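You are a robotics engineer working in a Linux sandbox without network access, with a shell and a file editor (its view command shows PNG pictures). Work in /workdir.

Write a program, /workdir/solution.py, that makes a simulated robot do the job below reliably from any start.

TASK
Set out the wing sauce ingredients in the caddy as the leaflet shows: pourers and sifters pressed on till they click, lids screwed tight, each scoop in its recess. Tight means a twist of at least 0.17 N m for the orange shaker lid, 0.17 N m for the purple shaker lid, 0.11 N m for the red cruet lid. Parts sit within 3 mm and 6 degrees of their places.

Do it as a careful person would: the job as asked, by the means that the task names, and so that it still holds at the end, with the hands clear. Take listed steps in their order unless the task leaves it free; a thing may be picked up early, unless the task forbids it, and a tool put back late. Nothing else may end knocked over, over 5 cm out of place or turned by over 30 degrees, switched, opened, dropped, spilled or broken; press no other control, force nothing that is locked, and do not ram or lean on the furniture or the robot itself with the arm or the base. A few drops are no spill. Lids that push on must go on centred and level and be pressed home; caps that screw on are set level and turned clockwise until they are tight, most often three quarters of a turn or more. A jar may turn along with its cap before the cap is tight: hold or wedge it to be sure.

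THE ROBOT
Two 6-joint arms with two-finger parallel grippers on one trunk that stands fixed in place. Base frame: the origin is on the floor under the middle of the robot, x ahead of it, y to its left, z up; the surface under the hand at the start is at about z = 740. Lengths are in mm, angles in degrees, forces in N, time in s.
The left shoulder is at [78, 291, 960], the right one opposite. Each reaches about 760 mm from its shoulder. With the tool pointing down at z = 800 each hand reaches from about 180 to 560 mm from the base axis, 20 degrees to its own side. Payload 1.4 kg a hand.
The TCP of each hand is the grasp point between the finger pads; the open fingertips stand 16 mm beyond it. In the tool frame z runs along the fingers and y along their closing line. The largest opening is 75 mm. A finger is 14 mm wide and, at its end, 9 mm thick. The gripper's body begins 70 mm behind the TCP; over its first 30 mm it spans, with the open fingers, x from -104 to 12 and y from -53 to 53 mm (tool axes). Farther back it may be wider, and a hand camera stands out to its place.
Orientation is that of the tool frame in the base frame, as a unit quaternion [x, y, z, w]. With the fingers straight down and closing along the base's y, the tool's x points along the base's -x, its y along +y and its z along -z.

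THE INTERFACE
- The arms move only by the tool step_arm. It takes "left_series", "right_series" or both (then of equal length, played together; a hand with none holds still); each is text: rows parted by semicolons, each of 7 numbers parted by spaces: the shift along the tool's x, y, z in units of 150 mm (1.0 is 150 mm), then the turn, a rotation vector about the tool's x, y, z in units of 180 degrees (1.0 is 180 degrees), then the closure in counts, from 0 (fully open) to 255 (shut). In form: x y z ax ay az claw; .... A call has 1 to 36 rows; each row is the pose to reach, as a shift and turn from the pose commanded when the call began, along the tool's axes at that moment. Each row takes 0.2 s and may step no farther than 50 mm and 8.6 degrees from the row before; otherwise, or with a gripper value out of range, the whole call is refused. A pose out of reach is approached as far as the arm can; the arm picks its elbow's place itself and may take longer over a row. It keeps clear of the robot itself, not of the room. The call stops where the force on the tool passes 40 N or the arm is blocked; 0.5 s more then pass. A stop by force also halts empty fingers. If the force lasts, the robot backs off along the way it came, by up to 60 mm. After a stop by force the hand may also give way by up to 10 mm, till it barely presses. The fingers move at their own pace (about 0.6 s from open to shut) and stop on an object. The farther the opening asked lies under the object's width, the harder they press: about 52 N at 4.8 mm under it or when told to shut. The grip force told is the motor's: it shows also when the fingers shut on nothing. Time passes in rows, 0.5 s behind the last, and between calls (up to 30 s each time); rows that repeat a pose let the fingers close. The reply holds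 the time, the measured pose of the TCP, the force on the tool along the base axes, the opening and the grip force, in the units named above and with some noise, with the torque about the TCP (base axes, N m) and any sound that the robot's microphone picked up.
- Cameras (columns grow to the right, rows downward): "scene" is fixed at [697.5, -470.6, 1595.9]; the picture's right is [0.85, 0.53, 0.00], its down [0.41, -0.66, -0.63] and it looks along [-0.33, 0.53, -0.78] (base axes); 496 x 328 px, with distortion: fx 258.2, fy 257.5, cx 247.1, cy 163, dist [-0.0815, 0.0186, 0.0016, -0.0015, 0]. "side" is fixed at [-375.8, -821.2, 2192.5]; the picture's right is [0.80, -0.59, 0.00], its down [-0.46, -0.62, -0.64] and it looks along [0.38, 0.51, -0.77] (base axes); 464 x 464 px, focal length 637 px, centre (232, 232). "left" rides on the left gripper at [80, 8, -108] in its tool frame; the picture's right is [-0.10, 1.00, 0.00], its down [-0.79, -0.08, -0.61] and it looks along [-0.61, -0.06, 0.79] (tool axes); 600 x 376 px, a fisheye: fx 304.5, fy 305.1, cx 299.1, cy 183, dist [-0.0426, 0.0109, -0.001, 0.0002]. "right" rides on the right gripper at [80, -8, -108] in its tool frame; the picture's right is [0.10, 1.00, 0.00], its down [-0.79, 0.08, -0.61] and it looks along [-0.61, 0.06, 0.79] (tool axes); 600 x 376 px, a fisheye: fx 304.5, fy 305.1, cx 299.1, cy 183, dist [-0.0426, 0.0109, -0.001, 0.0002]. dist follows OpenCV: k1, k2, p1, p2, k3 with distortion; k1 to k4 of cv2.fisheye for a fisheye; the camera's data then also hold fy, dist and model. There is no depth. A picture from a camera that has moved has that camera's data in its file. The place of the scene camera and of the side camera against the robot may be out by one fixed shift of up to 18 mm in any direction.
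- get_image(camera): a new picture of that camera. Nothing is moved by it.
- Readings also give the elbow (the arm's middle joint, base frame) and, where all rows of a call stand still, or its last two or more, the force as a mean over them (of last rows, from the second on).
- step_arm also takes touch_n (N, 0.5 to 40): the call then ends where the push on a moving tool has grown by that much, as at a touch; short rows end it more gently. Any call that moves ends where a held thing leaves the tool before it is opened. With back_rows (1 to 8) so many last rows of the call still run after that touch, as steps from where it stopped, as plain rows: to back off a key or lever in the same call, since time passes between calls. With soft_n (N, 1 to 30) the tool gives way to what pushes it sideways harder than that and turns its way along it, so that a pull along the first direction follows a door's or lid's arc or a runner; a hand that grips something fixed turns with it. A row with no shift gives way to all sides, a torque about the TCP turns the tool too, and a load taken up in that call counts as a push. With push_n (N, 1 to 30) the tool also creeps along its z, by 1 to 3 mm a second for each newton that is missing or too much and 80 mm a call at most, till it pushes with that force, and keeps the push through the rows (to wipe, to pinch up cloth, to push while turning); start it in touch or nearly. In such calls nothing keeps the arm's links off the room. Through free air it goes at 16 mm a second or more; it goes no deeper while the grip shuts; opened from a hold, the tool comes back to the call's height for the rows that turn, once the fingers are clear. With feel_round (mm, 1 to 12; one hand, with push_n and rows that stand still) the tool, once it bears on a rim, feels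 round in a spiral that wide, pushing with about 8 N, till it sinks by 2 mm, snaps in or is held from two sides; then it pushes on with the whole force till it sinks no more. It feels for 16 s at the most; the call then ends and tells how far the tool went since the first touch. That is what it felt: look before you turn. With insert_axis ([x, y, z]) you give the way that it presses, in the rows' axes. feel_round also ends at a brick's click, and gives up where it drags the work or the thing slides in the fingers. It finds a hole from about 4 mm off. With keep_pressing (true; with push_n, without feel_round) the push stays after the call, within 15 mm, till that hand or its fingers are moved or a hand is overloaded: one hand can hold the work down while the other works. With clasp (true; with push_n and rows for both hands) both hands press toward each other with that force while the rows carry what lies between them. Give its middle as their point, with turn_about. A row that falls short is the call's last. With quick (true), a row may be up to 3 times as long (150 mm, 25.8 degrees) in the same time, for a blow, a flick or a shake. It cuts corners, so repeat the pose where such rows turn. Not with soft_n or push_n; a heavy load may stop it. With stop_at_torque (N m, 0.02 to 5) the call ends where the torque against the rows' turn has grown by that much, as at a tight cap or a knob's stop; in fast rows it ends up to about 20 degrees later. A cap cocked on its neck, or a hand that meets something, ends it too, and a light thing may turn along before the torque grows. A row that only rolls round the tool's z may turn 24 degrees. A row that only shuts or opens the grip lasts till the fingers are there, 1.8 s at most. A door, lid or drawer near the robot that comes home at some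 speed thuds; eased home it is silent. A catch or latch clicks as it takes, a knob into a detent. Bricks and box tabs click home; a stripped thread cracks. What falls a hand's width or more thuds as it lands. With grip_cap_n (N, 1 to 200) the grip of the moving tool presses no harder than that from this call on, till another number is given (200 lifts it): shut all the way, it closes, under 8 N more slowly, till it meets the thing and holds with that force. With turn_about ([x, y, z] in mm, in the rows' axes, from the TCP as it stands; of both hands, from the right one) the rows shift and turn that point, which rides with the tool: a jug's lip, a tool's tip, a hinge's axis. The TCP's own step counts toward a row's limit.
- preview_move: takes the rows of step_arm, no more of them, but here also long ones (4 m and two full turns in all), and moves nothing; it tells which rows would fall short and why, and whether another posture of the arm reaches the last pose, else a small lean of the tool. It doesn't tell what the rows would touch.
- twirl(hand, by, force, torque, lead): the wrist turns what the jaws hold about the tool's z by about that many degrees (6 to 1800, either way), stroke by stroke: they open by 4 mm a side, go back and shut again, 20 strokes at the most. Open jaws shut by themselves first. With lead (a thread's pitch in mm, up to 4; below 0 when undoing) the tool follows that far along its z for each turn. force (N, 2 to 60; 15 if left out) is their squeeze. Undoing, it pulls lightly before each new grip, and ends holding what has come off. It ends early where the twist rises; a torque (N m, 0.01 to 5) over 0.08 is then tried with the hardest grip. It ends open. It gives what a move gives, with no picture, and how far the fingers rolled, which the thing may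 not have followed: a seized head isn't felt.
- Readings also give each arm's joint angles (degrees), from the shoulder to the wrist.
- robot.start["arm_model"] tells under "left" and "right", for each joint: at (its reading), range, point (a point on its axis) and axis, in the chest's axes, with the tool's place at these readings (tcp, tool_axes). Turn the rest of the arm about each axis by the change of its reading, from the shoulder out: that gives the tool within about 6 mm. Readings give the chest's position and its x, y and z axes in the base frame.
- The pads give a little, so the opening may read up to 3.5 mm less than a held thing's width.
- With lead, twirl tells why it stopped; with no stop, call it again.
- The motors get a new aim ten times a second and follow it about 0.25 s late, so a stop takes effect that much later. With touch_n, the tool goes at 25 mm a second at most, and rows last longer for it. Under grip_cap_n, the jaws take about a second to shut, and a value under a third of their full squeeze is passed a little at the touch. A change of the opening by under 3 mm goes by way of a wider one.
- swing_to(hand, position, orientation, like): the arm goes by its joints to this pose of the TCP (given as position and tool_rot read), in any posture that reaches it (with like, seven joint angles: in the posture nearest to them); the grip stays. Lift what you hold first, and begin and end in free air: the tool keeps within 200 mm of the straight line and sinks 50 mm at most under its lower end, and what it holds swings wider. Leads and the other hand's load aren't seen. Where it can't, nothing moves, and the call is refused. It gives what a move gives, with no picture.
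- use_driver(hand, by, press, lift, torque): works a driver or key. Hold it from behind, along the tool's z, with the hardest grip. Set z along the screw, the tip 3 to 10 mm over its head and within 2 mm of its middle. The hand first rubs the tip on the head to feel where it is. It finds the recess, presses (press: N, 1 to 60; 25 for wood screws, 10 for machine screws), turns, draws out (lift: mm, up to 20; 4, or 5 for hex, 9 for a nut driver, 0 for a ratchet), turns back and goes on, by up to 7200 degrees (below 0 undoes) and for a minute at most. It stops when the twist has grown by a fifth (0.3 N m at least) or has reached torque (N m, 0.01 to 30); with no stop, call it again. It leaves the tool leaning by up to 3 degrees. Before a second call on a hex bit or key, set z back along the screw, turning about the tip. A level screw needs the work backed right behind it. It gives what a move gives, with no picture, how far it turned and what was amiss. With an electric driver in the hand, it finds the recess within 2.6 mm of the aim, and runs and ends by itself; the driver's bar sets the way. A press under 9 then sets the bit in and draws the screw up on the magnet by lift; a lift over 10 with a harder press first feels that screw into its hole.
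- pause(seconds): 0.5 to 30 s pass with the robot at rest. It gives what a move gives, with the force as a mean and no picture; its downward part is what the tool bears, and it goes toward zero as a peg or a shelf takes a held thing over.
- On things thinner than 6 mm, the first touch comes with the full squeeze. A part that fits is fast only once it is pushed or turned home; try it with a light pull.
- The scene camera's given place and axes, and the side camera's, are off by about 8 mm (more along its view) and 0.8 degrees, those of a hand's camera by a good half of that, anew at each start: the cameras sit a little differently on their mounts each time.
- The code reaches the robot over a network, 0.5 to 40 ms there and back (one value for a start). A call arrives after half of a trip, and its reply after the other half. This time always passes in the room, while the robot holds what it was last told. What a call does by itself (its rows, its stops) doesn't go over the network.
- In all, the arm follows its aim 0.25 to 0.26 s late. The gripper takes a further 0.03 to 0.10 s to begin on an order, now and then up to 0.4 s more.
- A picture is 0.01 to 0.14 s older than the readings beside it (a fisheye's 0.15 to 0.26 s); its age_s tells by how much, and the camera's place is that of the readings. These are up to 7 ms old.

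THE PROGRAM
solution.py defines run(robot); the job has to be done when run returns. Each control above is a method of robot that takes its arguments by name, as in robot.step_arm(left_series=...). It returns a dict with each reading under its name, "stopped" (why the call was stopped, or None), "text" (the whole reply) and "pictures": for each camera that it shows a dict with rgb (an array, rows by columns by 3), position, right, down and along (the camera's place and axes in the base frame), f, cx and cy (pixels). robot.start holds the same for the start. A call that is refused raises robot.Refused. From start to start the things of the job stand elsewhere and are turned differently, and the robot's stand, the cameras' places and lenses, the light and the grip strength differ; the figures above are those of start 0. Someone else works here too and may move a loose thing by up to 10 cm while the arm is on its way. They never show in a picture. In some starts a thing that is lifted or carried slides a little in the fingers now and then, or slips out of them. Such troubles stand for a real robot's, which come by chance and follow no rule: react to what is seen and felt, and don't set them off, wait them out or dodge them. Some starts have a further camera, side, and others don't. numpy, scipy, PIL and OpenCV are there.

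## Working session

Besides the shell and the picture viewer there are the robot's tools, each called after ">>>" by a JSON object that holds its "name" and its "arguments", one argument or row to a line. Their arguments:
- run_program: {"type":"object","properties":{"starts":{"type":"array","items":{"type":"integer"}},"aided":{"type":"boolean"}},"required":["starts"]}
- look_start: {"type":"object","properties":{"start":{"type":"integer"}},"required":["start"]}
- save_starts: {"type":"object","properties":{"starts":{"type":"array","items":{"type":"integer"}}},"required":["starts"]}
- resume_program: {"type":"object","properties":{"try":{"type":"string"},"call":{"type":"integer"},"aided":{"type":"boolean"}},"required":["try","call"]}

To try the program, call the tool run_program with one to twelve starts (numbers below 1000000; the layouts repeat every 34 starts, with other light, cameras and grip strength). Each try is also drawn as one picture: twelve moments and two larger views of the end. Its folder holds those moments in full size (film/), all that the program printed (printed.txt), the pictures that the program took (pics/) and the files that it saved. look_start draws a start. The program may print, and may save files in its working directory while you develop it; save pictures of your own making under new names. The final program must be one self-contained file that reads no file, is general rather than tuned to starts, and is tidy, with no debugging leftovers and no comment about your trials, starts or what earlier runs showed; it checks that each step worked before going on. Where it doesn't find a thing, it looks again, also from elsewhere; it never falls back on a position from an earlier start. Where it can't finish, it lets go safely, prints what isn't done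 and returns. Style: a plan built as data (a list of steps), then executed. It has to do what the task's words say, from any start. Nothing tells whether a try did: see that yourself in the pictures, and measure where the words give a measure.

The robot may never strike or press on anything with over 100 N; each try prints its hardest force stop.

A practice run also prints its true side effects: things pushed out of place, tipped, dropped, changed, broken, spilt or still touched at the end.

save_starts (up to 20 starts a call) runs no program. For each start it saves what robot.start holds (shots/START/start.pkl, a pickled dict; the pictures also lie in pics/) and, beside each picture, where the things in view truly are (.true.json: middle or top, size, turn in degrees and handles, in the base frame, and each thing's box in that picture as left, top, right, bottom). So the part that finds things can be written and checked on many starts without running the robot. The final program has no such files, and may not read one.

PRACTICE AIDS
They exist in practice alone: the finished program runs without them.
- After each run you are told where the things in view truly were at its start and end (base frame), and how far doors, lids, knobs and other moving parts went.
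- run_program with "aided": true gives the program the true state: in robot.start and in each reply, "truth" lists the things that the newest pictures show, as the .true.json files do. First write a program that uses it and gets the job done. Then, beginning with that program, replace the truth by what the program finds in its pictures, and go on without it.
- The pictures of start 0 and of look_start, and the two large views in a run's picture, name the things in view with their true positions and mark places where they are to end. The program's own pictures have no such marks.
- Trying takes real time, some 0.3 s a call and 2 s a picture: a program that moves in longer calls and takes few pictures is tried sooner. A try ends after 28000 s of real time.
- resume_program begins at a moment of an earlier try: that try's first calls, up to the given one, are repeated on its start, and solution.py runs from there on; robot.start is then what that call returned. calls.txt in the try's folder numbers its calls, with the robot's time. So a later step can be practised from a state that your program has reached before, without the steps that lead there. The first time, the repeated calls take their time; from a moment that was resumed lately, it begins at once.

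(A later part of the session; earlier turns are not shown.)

```bash
cd /workdir && ls && ls runs | tail -30 && wc -l src/*.py && cat dev/cfg.json
```

```text
build.py
dev
f.sh
kin.py
lib.py
mk.sh
p2
pics
py
runs
shots
solution.py
src
start0
tmp
tools
view
039_start1000
039_start1001
039_start1002
039_start1003
039_start1004
039_start1005
039_start1006
039_start1007
039_start1008
039_start1009
040_start1002
040_start1009
040_start200
040_start201
040_start204
040_start205
040_start206
040_start207
040_start208
040_start211
040_start214
040_start216
041_start1009
041_start220
041_start221
041_start222
041_start223
041_start224
041_start225
041_start26
   203 src/00_geometry.py
   244 src/01_vision.py
   152 src/02_shapes.py
   181 src/02t_things.py
   155 src/03_calibration.py
   195 src/04_arm.py
   145 src/05_planning.py
   404 src/06_room.py
   301 src/07_crew.py
   184 src/08_holds.py
   385 src/09_handling.py
   168 src/10_plan.py
  2717 total
```

```bash
cd /workdir && ls runs/041_start223 && cat runs/041_start223/printed.txt | tail -40; grep -n "SEARCH\|DROP\|sifter" runs/041_start223/dev.txt | cut -c1-220 | head -100
```

```text
calls.txt
ck
dev.txt
film
film.png
log.pkl
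pics
printed.txt
sh
solution.py
layout 19 soy 1 0 0 y0 t0|vinegar 1 1 0 y0 t0|ginger 0 -1 0 y-1 t0|maple 0 -1 0 y-2 t0|blue 1 0 0 y0 t0|
ginger shaker: dropped
garlic shaker: dropped
garlic shaker: it lies the other way round
garlic shaker: it is not where it was
garlic shaker: it is not where it was
garlic shaker: no hand can bring it there
soy cruet: dropped
vinegar cruet: dropped
maple cruet: dropped
maple cruet: it lies the other way round
maple cruet: it is not where it was
beige pourer: dropped
beige pourer: no hold is free
beige pourer: it is not where it was
beige pourer: no hand can bring it there
blue pourer: dropped
red cruet lid: dropped
LEFT ['garlic', 'beige', 'yellow', 'white', 'purple', 'orange', 'hTB', 'hts', 'ts', 'TB'] calls 991 cpu 1100
18:97 STEP bring_forward white sifter True 26 calls cpu 23
28:111 DROP ginger shaker row 9/14 foot [-46.  66.  86.]
32:149 SEARCH ginger shaker found [-188.  -21.   24.] lean 89 true (array([-187.,  -20.,   26.]), 90) cpu 95
92:243 DROP garlic shaker row 25/25 foot [67. 83. 80.]
96:254 SEARCH garlic shaker found [ 95. -28.  50.] lean 90 true (array([ 98., -30.,  43.]), 90) cpu 34
128:303 SEARCH garlic shaker found [ 76. -66.  42.] lean 89 true (array([ 74., -68.,  43.]), 90) cpu 43
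134:327 SEARCH garlic shaker found [ 74. -72.  53.] lean 90 true (array([ 74., -68.,  43.]), 90) cpu 55
145:341 DROP soy cruet row 10/12 foot [-126.   79.   78.]
149:352 SEARCH soy cruet found [-189.   -4.   61.] lean 0 true (array([-188.,   -3.,   61.]), 0) cpu 3
177:398 DROP vinegar cruet row 19/24 foot [-65.  68. 106.]
181:409 SEARCH vinegar cruet found [-134.    2.   81.] lean 0 true (array([-135.,    3.,   81.]), 0) cpu 2
210:454 DROP maple cruet row 18/24 foot [ 66.  88. 135.]
215:474 SEARCH maple cruet found [-56. -30.  40.] lean 91 true (array([-58., -29.,  40.]), 90) cpu 54
243:516 SEARCH maple cruet found [-353.  -50.   25.] lean 90 true (array([-351.,  -50.,   26.]), 90) cpu 23
293:595 DROP beige pourer row 22/25 foot [-115.  -50.   59.]
297:653 SEARCH beige pourer found [31. 23. 35.] lean 121 true (array([33., 25., 32.]), 122) cpu 104
305:713 SEARCH beige pourer found [35. 18. 33.] lean 80 true (array([33., 25., 32.]), 122) cpu 85
311:736 SEARCH beige pourer found [31. 25. 34.] lean 119 true (array([33., 25., 32.]), 122) cpu 44
322:751 DROP blue pourer row 14/20 foot [-23. -37.  93.]
326:763 SEARCH blue pourer found [117.  -8.  32.] lean 0 true (array([119.,  -8.,  31.]), 22) cpu 20
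364:821 DROP red cruet lid row 7/13 foot [204.  90. 179.]
368:832 SEARCH red cruet lid found [318. 100.  12.] lean 0 true None cpu 2
```

```bash
cd /workdir && cat src/07_crew.py src/08_holds.py
```

```text
# ---------------------------------------------------------------------------- moving and looking

CADDY_CORNERS = np.array([[x, y, DECK_Z] for x in (-150, 0, 150) for y in (-100, 100)], float)
GLIMPSE = 0.12
VIEW_NOISE = np.diag(np.square([0.5, 0.5, 0.5, 0.1, 0.1, 0.1]))


class Crew:
    """The two arms, of which one works while the other waits aside, and what they know of the room."""

    def __init__(self, robot):
        self.calibration = Calibration()
        self.room = Room(self.calibration)
        self.arms = {hand: Arm(robot, hand, self.calibration) for hand in SIDE}
        self.rng = np.random.default_rng(0)
        self.parked, self.surveyed, self.bamboo, self.failures = set(), False, {}, {}
        self.arm, self.held, self.goal, self.caddy_lost = self.arms["right"], None, None, False

    def gaps(self, obstacles, tools):
        """For each pose, how far the hand and its load are from the obstacles, the robot's body and its limits."""
        arm = self.arm
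        opening = max(arm.opening, 75 * (1 - arm.closure / 255))
        load = block_balls(self.held.kind.solids, self.held.frame) if self.held else NO_LOAD
        return np.array([clearance(arm.hand, tools, np.vstack([hand_balls(opening), load]), obstacles),
                         body_clearance(self.calibration, arm.hand, tools, opening, load),
                         15 + 2 * reach_margin(self.calibration, arm.hand, tools)])

    def go(self, tool, high=False):
        """Takes the hand, with what it carries, to a pose by a free way; if high, over all that may stand about."""
        arm, filled = self.arm, self.held is not None and self.held.kind.family == "bottle"
        gaps = partial(self.gaps, self.room.overhead() if high or not self.surveyed else self.room.obstacles())
        self.goal = arm.hand, tool
        for boldness in range(3) if reach_margin(self.calibration, arm.hand, tool) > -7 else ():
            way = Roadmap(arm.hand, np.array([arm.tool, tool]), gaps, filled, boldness).route()
            if way is not None:
                self.parked.discard(arm.hand)
                return arm.move(way, 140 if filled else 200)
        raise Setback("there is no free way")

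    def hovering(self, tool_at):
        """Of the poses at some height over a place, the one to carry from; high for a scoop, which may swing down."""
        for height in (70, 50) if self.held.kind.family == "scoop" else ():
            if self.gaps(self.room.obstacles(), tool_at(height)).min() > 8:
                return tool_at(height)
        return tool_at(35)

    def back_off(self):
        """Takes the hand a short straight way clear of what it may have touched."""
        arm, obstacles = self.arm, self.room.obstacles()
        home = unit((shoulder(arm.hand) - arm.tool[:3, 3]) * [1, 1, 0])
        for way in (40 * UP, 20 * UP, 30 * UP + 20 * home, (25, 0, 30), 25 * home, (30, 0, 0)):
            tools = np.concatenate([[arm.tool], between(arm.tool, shift(*way) @ arm.tool, 8)])
            margins = self.gaps(obstacles, tools)
            if (margins > np.minimum(margins[:, :1] - 2, 8)).all():
                with suppress(Setback):
                    arm.move(tools[1:], 60)
                    break
        arm.moved = False

    def check_hold(self):
        if self.held is not None and abs(self.arm.opening - self.held.width) > 4:
            raise Setback("it slipped out of the fingers")

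    def park(self, hand):
        if hand not in self.parked:
            self.arm, heading = self.arms[hand], 63 * SIDE[hand]
            self.go(tool_pose(shoulder(hand) + rz(heading) @ [250, 0, 40], heading, 0))
            self.parked.add(hand)

    def use(self, hand):
        for other in SIDE:
            if other != hand:
                self.park(other)
        self.arm = self.arms[hand]
        return self.arm

    def viewpoints(self):
        """Poses high over the table, drawn by chance, and where each puts the camera."""
        hand = self.arm.hand
        stances = self.rng.uniform([170, -130, 890, -85, -25], [620, 680, 1120, 85, 45], (2500, 5))
        tools = tools_of(hand, stances * [1, SIDE[hand], 1, 1, 1])
        tools = tools[reach_margin(self.calibration, hand, tools) > 4]
        tools = tools[clearance(hand, tools, hand_balls(75), self.room.overhead()) > 30]
        tools = tools[body_clearance(self.calibration, hand, tools, 75) > 25]
        return tools, tools @ self.calibration.mount[hand]

    def look_from(self, tool):
        """A picture from this pose, or from as far as the hand gets."""
        self.arm.closure = 0
        try:
            self.go(tool, high=self.arm.tool[2, 3] > TABLE_Z + TALLEST + 30)
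        except Setback:
            self.back_off()
        return self.arm.look()

    def see_caddy(self, shot, hidden=None):
        """Corrects the calibration by the caddy in a picture; gives the fit if it shows."""
        view, covariance = self.calibration.expect(shot)
        fit = locate(shot, caddy_edges, view, covariance + VIEW_NOISE, hidden)
        shot.caddy_absent = fit.seen > 0.3 and fit.support < 0.4
        if fit.support < 0.56 or fit.seen < 0.08 or fit.surprise > 5:
            return None
        self.calibration.update(shot, fit)
        shot.camera = self.calibration.camera(shot.hand, shot.joints, shot.play)
        return fit

    def calibrate(self, sightings):
        """Looks at the caddy from postures that differ widely, and adds what it sees to the sightings."""
        arm, (tools, cameras) = self.arm, self.viewpoints()
        joints, shots, count = joints_for(arm.hand, tools), [], 0
        middle = table_points(60)[norm(table_points(60)[:, :2] - [420, 110]) < 260]
        while count < 6:
            if len(shots) == 14:
                raise Setback("the caddy is not in sight")
            shown = arm.lens.quality(apply(self.room.caddy, CADDY_CORNERS) if sightings else middle, cameras)
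            shown = np.minimum(shown, 0.7).mean(1)
            novelty = np.min([norm((joints - shot.joints) * [2, 1, 1, 1, 1, 0.7]) for shot in shots] or [shown], 0)
            shot = self.look_from(tools[np.argmax(novelty * (shown > 0.85 * shown.max()))])
            shots.append(shot)
            fit = (count >= 2 and self.see_caddy(shot)) or find_caddy(shot)
            if fit is not None:
                count += 1
                sightings.append((shot, fit))
                self.calibration.start_over(sightings)
        self.calibration.mount[arm.hand] = find_mount(shots)
        cover_gripper(arm.lens, self.calibration.mount[arm.hand])
        self.bring_up_to_date(shots)
        self.bamboo[arm.hand] = bamboo_colour(shots, self.room.caddy)
        return shots

    def bring_up_to_date(self, shots):
        for shot in shots:
            shot.camera = self.calibration.camera(shot.hand, shot.joints, shot.play)
            shot.bamboo = self.bamboo.get(shot.hand)
            cover_gripper(shot, self.calibration.mount[shot.hand])

    def scan(self, hand, points, shots, most):
        """Takes more pictures with a hand, till each of the points shows well in two."""
        arm, (tools, cameras) = self.use(hand), self.viewpoints()
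        shown, chosen = np.minimum(arm.lens.quality(points, cameras), 0.7), []
        best = np.sort([np.zeros(len(points))] * 2 + [np.minimum(shot.quality(points), 0.7) for shot in shots], 0)[-2:]
        for _ in range(most):
            gains = (np.maximum(np.sqrt(shown) - np.sqrt(best[1]), 0) + 0.4 * np.maximum(shown - best[0], 0)).mean(1)
            if chosen and gains.max() < 0.015:
                break
            chosen.append(gains.argmax())
            best = np.sort(np.vstack([best, shown[chosen[-1]]]), 0)[-2:]
        more = [self.look_from(tools[k]) for k in sorted(chosen, key=lambda k: SIDE[hand] * tools[k, 1, 3])]
        self.bring_up_to_date(more)
        return more

    def open_table(self, hand, beyond=0):
        """Points on a hand's half of the table round the caddy, but not on it."""
        points = table_points(30)
        ahead, aside = (points - self.room.caddy[:3, 3])[:, :2].T * [[1], [SIDE[hand]]]
        off_caddy = CADDY_BLOCKS[0].distance(apply(inverse(self.room.caddy), points)) > 0
        return points[off_caddy & (np.abs(ahead - 45) < 265 + beyond) & (aside > -30) & (aside < 530 + beyond)]

    def survey(self):
        """Calibrates both arms and finds all that stands on the table."""
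        sightings, shots = [], []
        for hand in ("right", "left"):
            self.use(hand)
            shots += self.calibrate(sightings)
            self.bring_up_to_date(shots)
            shots += self.scan(hand, self.open_table(hand), shots, 6)
        find_furniture(self.room, shots)
        doubtful = find_things(self.room, list(KINDS), shots, False)
        for hand in ("left", "right") * 2:
            unfurnished = len(self.room.trays) < 2 or self.room.leaflet is None
            if doubtful or unfurnished:
                shots += self.scan(hand, self.open_table(hand, 100), [], 4)
                if unfurnished:
                    find_furniture(self.room, shots)
                doubtful = find_things(self.room, doubtful, shots, True)
        self.surveyed = True

    def search(self, name, seat):
        """Looks for a thing anew: round where it was last missed, on its seat if that is near, then all over."""
        room, points, hands, tours, leads = self.room, table_points(25), list(SIDE), [], []
        for last in room.missed_at(name)[-1:]:
            hands.sort(key=lambda hand: norm(shoulder(hand) - last))
            tours = [(hands[0], points[norm((points - last)[:, :2]) < far], 3) for far in (130, 250)]
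        for hand, area, most in tours + [(hand, self.open_table(hand, 100), 6) for hand in hands]:
            shots = self.scan(hand, area, [], most)
            leads = sorted(leads + fresh_leads(room, name, shots), key=lambda lead: -lead[0])
            if leads and leads[0][0] > LIKELY:
                break
            if find_on_seat(room, name, seat, shots):
                return
        if not leads:
            raise Impasse("it is nowhere in sight")
        room.put(name, leads[0][1])

    def cover(self, shot, name=""):
        """What hides the thing of this name in a picture; without a name, what hides the caddy."""
        more = [(raised(self.room.caddy, -1.5), block) for block in CADDY_BLOCKS] + self.room.rims() if name else []
        if self.held is not None and self.held.kind.name != name:
            more += [(self.arm.tool @ self.held.frame, block) for block in self.held.kind.solids]
        return self.room.cover(shot, [name], more)

    def look(self):
        """A picture by the hand at work, with the calibration corrected by the caddy in it."""
        shot = self.arm.look()
        hidden = self.cover(shot)
        if self.see_caddy(shot, hidden) is None and shot.quality(apply(self.room.caddy, CADDY_CORNERS)).max() > 0.3:
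            before = self.calibration.covariance
            self.calibration.loosen(6, 2)
            if self.see_caddy(shot, hidden) is None:
                self.calibration.covariance = before
                if shot.caddy_absent and not self.caddy_lost:
                    self.caddy_lost = True
                    raise Setback("the caddy does not show where it should be")
        return shot

    def refind_caddy(self):
        """Looks at the caddy from above, wherever it has gone."""
        tools, cameras = self.viewpoints()
        shown = np.minimum(self.arm.lens.quality(apply(self.room.caddy, 1.4 * CADDY_CORNERS), cameras), 0.7).mean(1)
        for tool in tools[np.argsort(-shown)[:20:5]]:
            shot = self.look_from(tool)
            fit = self.see_caddy(shot, self.cover(shot))
            if fit is None and (fit := find_caddy(shot)) is not None:
                found = shot.camera @ fit.frame
                self.calibration.state[-3:] = *found[:2, 3], yaw_of(found)
                self.calibration.loosen(20, 5)
                fit = self.see_caddy(shot, self.cover(shot))
            if fit is not None:
                self.caddy_lost = False
                return
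        raise Setback("the caddy is not in sight")

    def see(self, shot, track, base, doubt=None, turns=(0,)):
        return track.see(shot, base, self.cover(shot, track.kind.name), doubt, turns)


class Track:
    """A thing's pose in some frame of reference, refined picture by picture.

    A doubt holds four deviations: sideways, upward, in lean and in yaw.
    """
    depth_noise, proof = 0.008, 0.08

    def __init__(self, name, frame, doubt):
        self.kind, self.frame, self.fallen = KINDS[name], frame, is_fallen(frame)
        self.covariance, self.shown, self.support = self.spread(doubt), 0.0, 0.0

    def spread(self, doubt):
        sideways, upward, lean, yaw = doubt
        if self.fallen:
            upward, lean = sideways, max(lean, yaw)
        return np.diag(np.square([sideways, sideways, upward, lean, lean, yaw if self.kind.period else 0.01]))

    def see(self, shot, base, hidden, doubt=None, turns=(0,)):
        """Tells whether the picture shows the thing.

        With a doubt or a covariance, it may have moved by that much, after one of the turns. That
        is believed only where the picture clearly speaks for it.
        """
        view = inverse(shot.camera) @ base @ self.frame
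        prior, slack = self.covariance + self.spread((0.3, 0.3, 0.1, 0.2)), self.spread((0.6, 0.6, 0.1, 0.5))
        fit = unmoved = locate(shot, self.kind.edges, view, prior + slack, hidden)
        if doubt is not None:
            wide, points = doubt if np.ndim(doubt) == 2 else self.spread(doubt), self.kind.rims(False).places
            for turned in turns:
                other = locate(shot, self.kind.edges, view @ pose(rz(turned)), prior + wide, hidden)
                other = locate(shot, self.kind.edges, other.frame, 0.1 * wide + slack, hidden)
                apart = norm(shot.project(apply(other.frame, points)) - shot.project(apply(unmoved.frame, points)))
                if other.support > max(fit.support, unmoved.support + self.proof) and apart.mean() > 1.5:
                    fit = other
            prior = prior if fit is unmoved else prior + wide
        self.shown, self.support = fit.seen, fit.support
        if fit.support < max(0.48, 0.62 - 0.6 * fit.seen) or fit.seen < GLIMPSE:
            return False
        ray = np.r_[inverse(fit.frame)[:3, 3], 0, 0, 0]
        noise = np.linalg.inv(fit.information / 2 + np.eye(6) / 400) + self.depth_noise ** 2 * np.outer(ray, ray)
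        gain = prior @ np.linalg.inv(prior + noise)
        self.frame = self.frame @ from_twist(gain @ twist(inverse(view) @ fit.frame))
        self.covariance = prior - gain @ prior
        self.covariance = (self.covariance + self.covariance.T) / 2
        return True


class Held(Track):
    """A thing between the fingers, kept in the tool's frame. Its size says little about its distance."""
    depth_noise, proof = 0.03, 0.12

    def __init__(self, track, arm, hold, was_loose):
        super().__init__(track.kind.name, track.frame, (0.5, 0.3, 0.3, 2))
        self.origin, self.was_loose = track.frame, was_loose
        self.width, self.opening, self.rise = arm.opening, hold.opening, hold.rise
        self.frame, self.covariance = inverse(arm.tool) @ track.frame, self.covariance + track.covariance
        self.frame[1, 3] -= apply(self.frame, hold.point)[1]

    def sliding(self):
        """How the thing may slide between the pads, as a covariance."""
        tool = inverse(self.frame)
        (x, y, z), pivot = tool[:3, :3].T, apply(tool, GRIP_POINT)
        ways = np.array([np.r_[x, 0, 0, 0], np.r_[z, 0, 0, 0], np.r_[np.radians(1) * np.cross(pivot, y), y]])
        ways *= [[2.5], [2.5], [12]] if self.kind.family == "scoop" else 5
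        return ways.T @ ways
# ---------------------------------------------------------------------------- choosing holds

SIGHT_BALLS = np.array([[80 * part, 0, 9 - 117 * part, 10 - 6 * part] for part in (0.25, 0.4, 0.55, 0.7)])
DETOUR, HOPELESS = 2.5, 15.0


def grip_pose(point, heading, tilt):
    """The tool with its pads round the upright through a point, and its fingertips level with that point."""
    tool, lean = tool_pose(np.zeros(3), heading, tilt), np.radians(tilt)
    tool[..., :3, 3] = point + 7 * np.abs([np.cos(lean), np.sin(lean)]).sum(0)[..., None] * UP - apply(tool, GRIP_POINT)
    return tool


def least_gap(balls, obstacles):
    return min((block.distance(apply(inverse(frame), balls[:, :3])) - balls[:, 3]).min() for frame, block in obstacles)


@dataclass
class Hold:
    """One way to hold a thing: the tool's pose in its frame, how wide the hand opens for it, and how high it rises."""
    tool: np.ndarray
    point: np.ndarray
    width: float
    opening: float
    rise: float
    dip: float


@lru_cache(maxsize=None)
class Holds:
    """Every way to hold a thing that stands, or has fallen. Holds that its symmetry makes alike share a group."""

    def __init__(self, kind, fallen):
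        rows = np.array([(*grip.point, grip.width, grip.cost, grip.dip, tilt, heading)
                         for grip in (kind.righting if fallen else kind.grips)
                         for tilt in grip.tilts for heading in grip.headings], float)
        tools = grip_pose(rows[:, :3], rows[:, 7], rows[:, 6])
        fits = [least_gap(hand_balls(width + 1.2), [(inverse(tool), block) for block in kind.solids]) > -0.3
                for tool, width in zip(tools, rows[:, 3])]
        rows, self.tools = rows[fits], tools[fits]
        self.points, (self.widths, self.costs, self.dips) = rows[:, :3], rows[:, 3:6].T
        self.openings = np.minimum(self.widths + (16 if kind.family == "bottle" else 11), 75)
        self.rises = kind.top - self.points[:, 2] + 25
        rows[:, 7] %= kind.period or 1
        self.groups = np.unique(rows, axis=0, return_inverse=True)[1].ravel()

    def __getitem__(self, index):
        columns = self.tools, self.points, self.widths, self.openings, self.rises, self.dips
        return Hold(*(column[index] for column in columns))

    def leg(self, taking, leaving):
        """The cost of each hold (last axis) for taking the thing up at one place and leaving it at another."""
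        best = np.full((self.groups.max() + 1,) + leaving.T.shape[1:], np.inf)
        np.minimum.at(best, self.groups, leaving.T)
        return taking + best[self.groups].T


def strain(room, hand, tools, openings, skip, exacting=False, slack=0.0):
    """How awkward each tool pose is; infinite where the arm can't take it, even with this much slack."""
    reach = reach_margin(room.calibration, hand, np.array([tools, lifted(tools, 50)])).min(0)
    reach[np.abs(tools[:, 2, 1]) > 0.16] = -99
    costs, openings = np.full(len(tools), np.inf), np.broadcast_to(openings, len(tools))
    screens = room.things(skip) + [(room.caddy, CADDY_BLOCKS[1]), (pose(), PLATE)]
    for opening in np.unique(openings[reach > -3.5 - slack]):
        chosen = (reach > -3.5 - slack) & (openings == opening)
        able, balls = tools[chosen], hand_balls(opening, TIP_BALLS - [0, 5.5, 0, 0])
        tips = apply(able, balls[:2, :3])[..., 2].min() - balls[0, 3]
        steps = [(frame, block) for frame, block in room.floors() if frame[2, 3] + block.high > tips + 5]
        gap = np.minimum(clearance(hand, able, balls, room.walls(skip) + steps, 25.0),
                         clearance(hand, able, balls[balls[:, 2] < 3.5], room.floors(), 25.0) + 2)
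        rising = np.array([lifted(able, height) for height in (0, 32, 55)])
        body = body_clearance(room.calibration, hand, rising, opening).min(0)
        sight = clearance(hand, able, SIGHT_BALLS, screens, 0.0)
        heading, tilt = stance_of(hand, able)[:, 3:].T
        costs[chosen] = (np.where(np.minimum(gap, body - 1) > 1 - slack, 50 / (np.maximum(gap, 0) + 2) ** 2, np.inf)
                         + 3 * (np.maximum(15 - body, 0) / 15) ** 2 + 1.5 * np.clip(-sight / 8, 0, 1)
                         + (np.maximum(6 - reach[chosen], 0) / 8) ** 2 + 0.3 * (heading / 90) ** 2
                         + (1.5 if exacting else 0.6) * ((tilt - 8) / 45) ** 2)
    for barred in (tool for barred_hand, tool in room.barred if barred_hand == hand):
        costs += 2 * np.exp(-(((tools - barred)[:, :3] / [0.6, 0.6, 0.6, 80]) ** 2).sum((1, 2)))
    return costs


def holds_on(room, name):
    return Holds(KINDS[name], room.has_fallen(name))


def hold_costs(room, name, frame, exacting=False, hands=SIDE, slack=0.0):
    """For each hand, the cost of each hold on a thing at this frame; exacting where it has to fit there."""
    holds, skip = holds_on(room, name), [name] + room.stack(frame)
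    return np.array([strain(room, hand, frame @ holds.tools, holds.openings, skip, exacting, slack)
                     + holds.costs * (5 if exacting else 1) for hand in hands])


def taking_costs(room, name, hands=SIDE):
    """The costs of the holds on a thing where it is; if none is free, the hand may brush what stands round it."""
    costs = partial(hold_costs, room, name, room.frames()[name], hands=hands)
    free = costs()
    return free if np.isfinite(free.min()) else costs(slack=2.5) + DETOUR


def free_spots(room, name, rng, for_long=False, lean=0):
    """Frames of this lean at which a thing can wait: on the deck, on the trays, or where another one stood."""
    kind, walls = KINDS[name], room.walls([name]) + [(shift(45, 0, -60), PLATE)]
    recesses = [(room.caddy, block) for block in RECESSES]
    feet = kind.hull if lean else kind.hull[kind.hull[:, 2] == 0]
    areas = [apply(room.caddy, rng.uniform([-140, -70, 0], [140, -10, 0], (250, 3)))]
    if for_long and kind.family == "scoop":
        areas = [[]]
    areas += [apply(tray, rng.uniform([-130, -90, 0], [130, 90, 0], (60, 3))) for tray in room.trays]
    if kind.family != "scoop" and room.vacated:
        areas.append(np.array(room.vacated))
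    spots = []
    for places, most in zip(areas, (20, 10, 10, 6)):
        found = []
        for place in places:
            rot, level = rz(rng.uniform(0, 360)) @ rx(lean) @ rz(rng.choice([0, 45])), room.level(place)
            frame = pose(rot, [*place[:2], level - (feet @ rot[2]).min()])
            under = apply(frame, feet) * [1, 1, 0] + (level - 1) * UP
            if (len(found) < most and (room.level(under) == level).all()
                    and least_gap(np.c_[under, np.zeros(len(under))], recesses) > 4
                    and least_gap(block_balls(kind.solids, frame), walls) > 10):
                found.append(frame)
        spots += found
    return spots


def choose_way(room, name, leaving, rng, later=None):
    """The cheapest (cost, hand, spot) to get a thing to where its holds cost this much.

    spot is where it has to be set down on the way, or None. With later, it waits there till the room is like that.
    """
    holds, taking, fallen = holds_on(room, name), taking_costs(room, name), room.has_fallen(name)
    direct = holds.leg(taking, leaving).min(1) + (np.inf if later else 0)
    best = direct.min(), list(SIDE)[direct.argmin()], None
    for bearable in (2, 4, 6) if np.isfinite(taking.min()) else ():
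        for spot in free_spots(room, name, rng, later is not None, 90 * fallen) if best[0] > DETOUR + bearable else ():
            there = hold_costs(room, name, spot)
            first = holds.leg(taking, there).min(1)
            cost = first.min() + DETOUR
            if cost < best[0]:
                cost += holds.leg(hold_costs(later, name, spot) if later else there, leaving).min()
            if cost < best[0]:
                best = cost, list(SIDE)[first.argmin()], spot
    return best


def choose_righting(room, name, rng):
    """The cheapest (cost, hand, spot) to stand a fallen thing up, or to lay it where that can be done.

    A small thing is let go at a slant, from which it drops onto its foot.
    """
    leans = (0, 0) if KINDS[name].family == "bottle" else (20, 32)
    spots = [spot for lean in leans for spot in free_spots(room, name, rng, lean=lean)]
    there = np.array([hold_costs(room, name, spot) for spot in spots])
    cost, hand, spot = choose_way(room, name, there.min(0), rng)
    if spot is None:
        costs = holds_on(room, name).leg(taking_costs(room, name), there)[:, list(SIDE).index(hand)]
        spot = spots[costs.min(1).argmin()]
    return cost, hand, spot


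def stroke_options(room, name, opening, slack):
    """Yields (cost, hand, tilt, first heading, last heading) for turning a seated lid clockwise."""
    frame = room.frames()[name]
    point = apply(frame, KINDS[name].grips[0].point)
    for hand in SIDE:
        headings = bearing(hand, point) + np.arange(-100, 101, 5)
        tools = grip_pose(point, *np.meshgrid(headings, TILTS)).reshape(-1, 4, 4)
        costs = strain(room, hand, tools, opening, room.stack(frame), True, slack).reshape(len(TILTS), -1)
        for span in (20, 30, 40, 60, 80, 100, 120):
            worst = sliding_window_view(costs, span // 5 + 1, 1).max(-1) + 80 / span
            row, column = np.unravel_index(worst.argmin(), worst.shape)
            yield worst.min(), hand, TILTS[row], headings[column] + span, headings[column]


def choose_strokes(room, name):
    """The opening of the hand and the best strokes for a lid; where room is short, the hand opens less."""
    for spare, slack in ((11, 0.0), (7, 0.0), (7, 2.5)):
        opening = KINDS[name].grips[0].width + spare
        cost, *strokes = min(stroke_options(room, name, opening, slack))
        if np.isfinite(cost):
            return opening, *strokes
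    raise Impasse("no hand can turn it")
```

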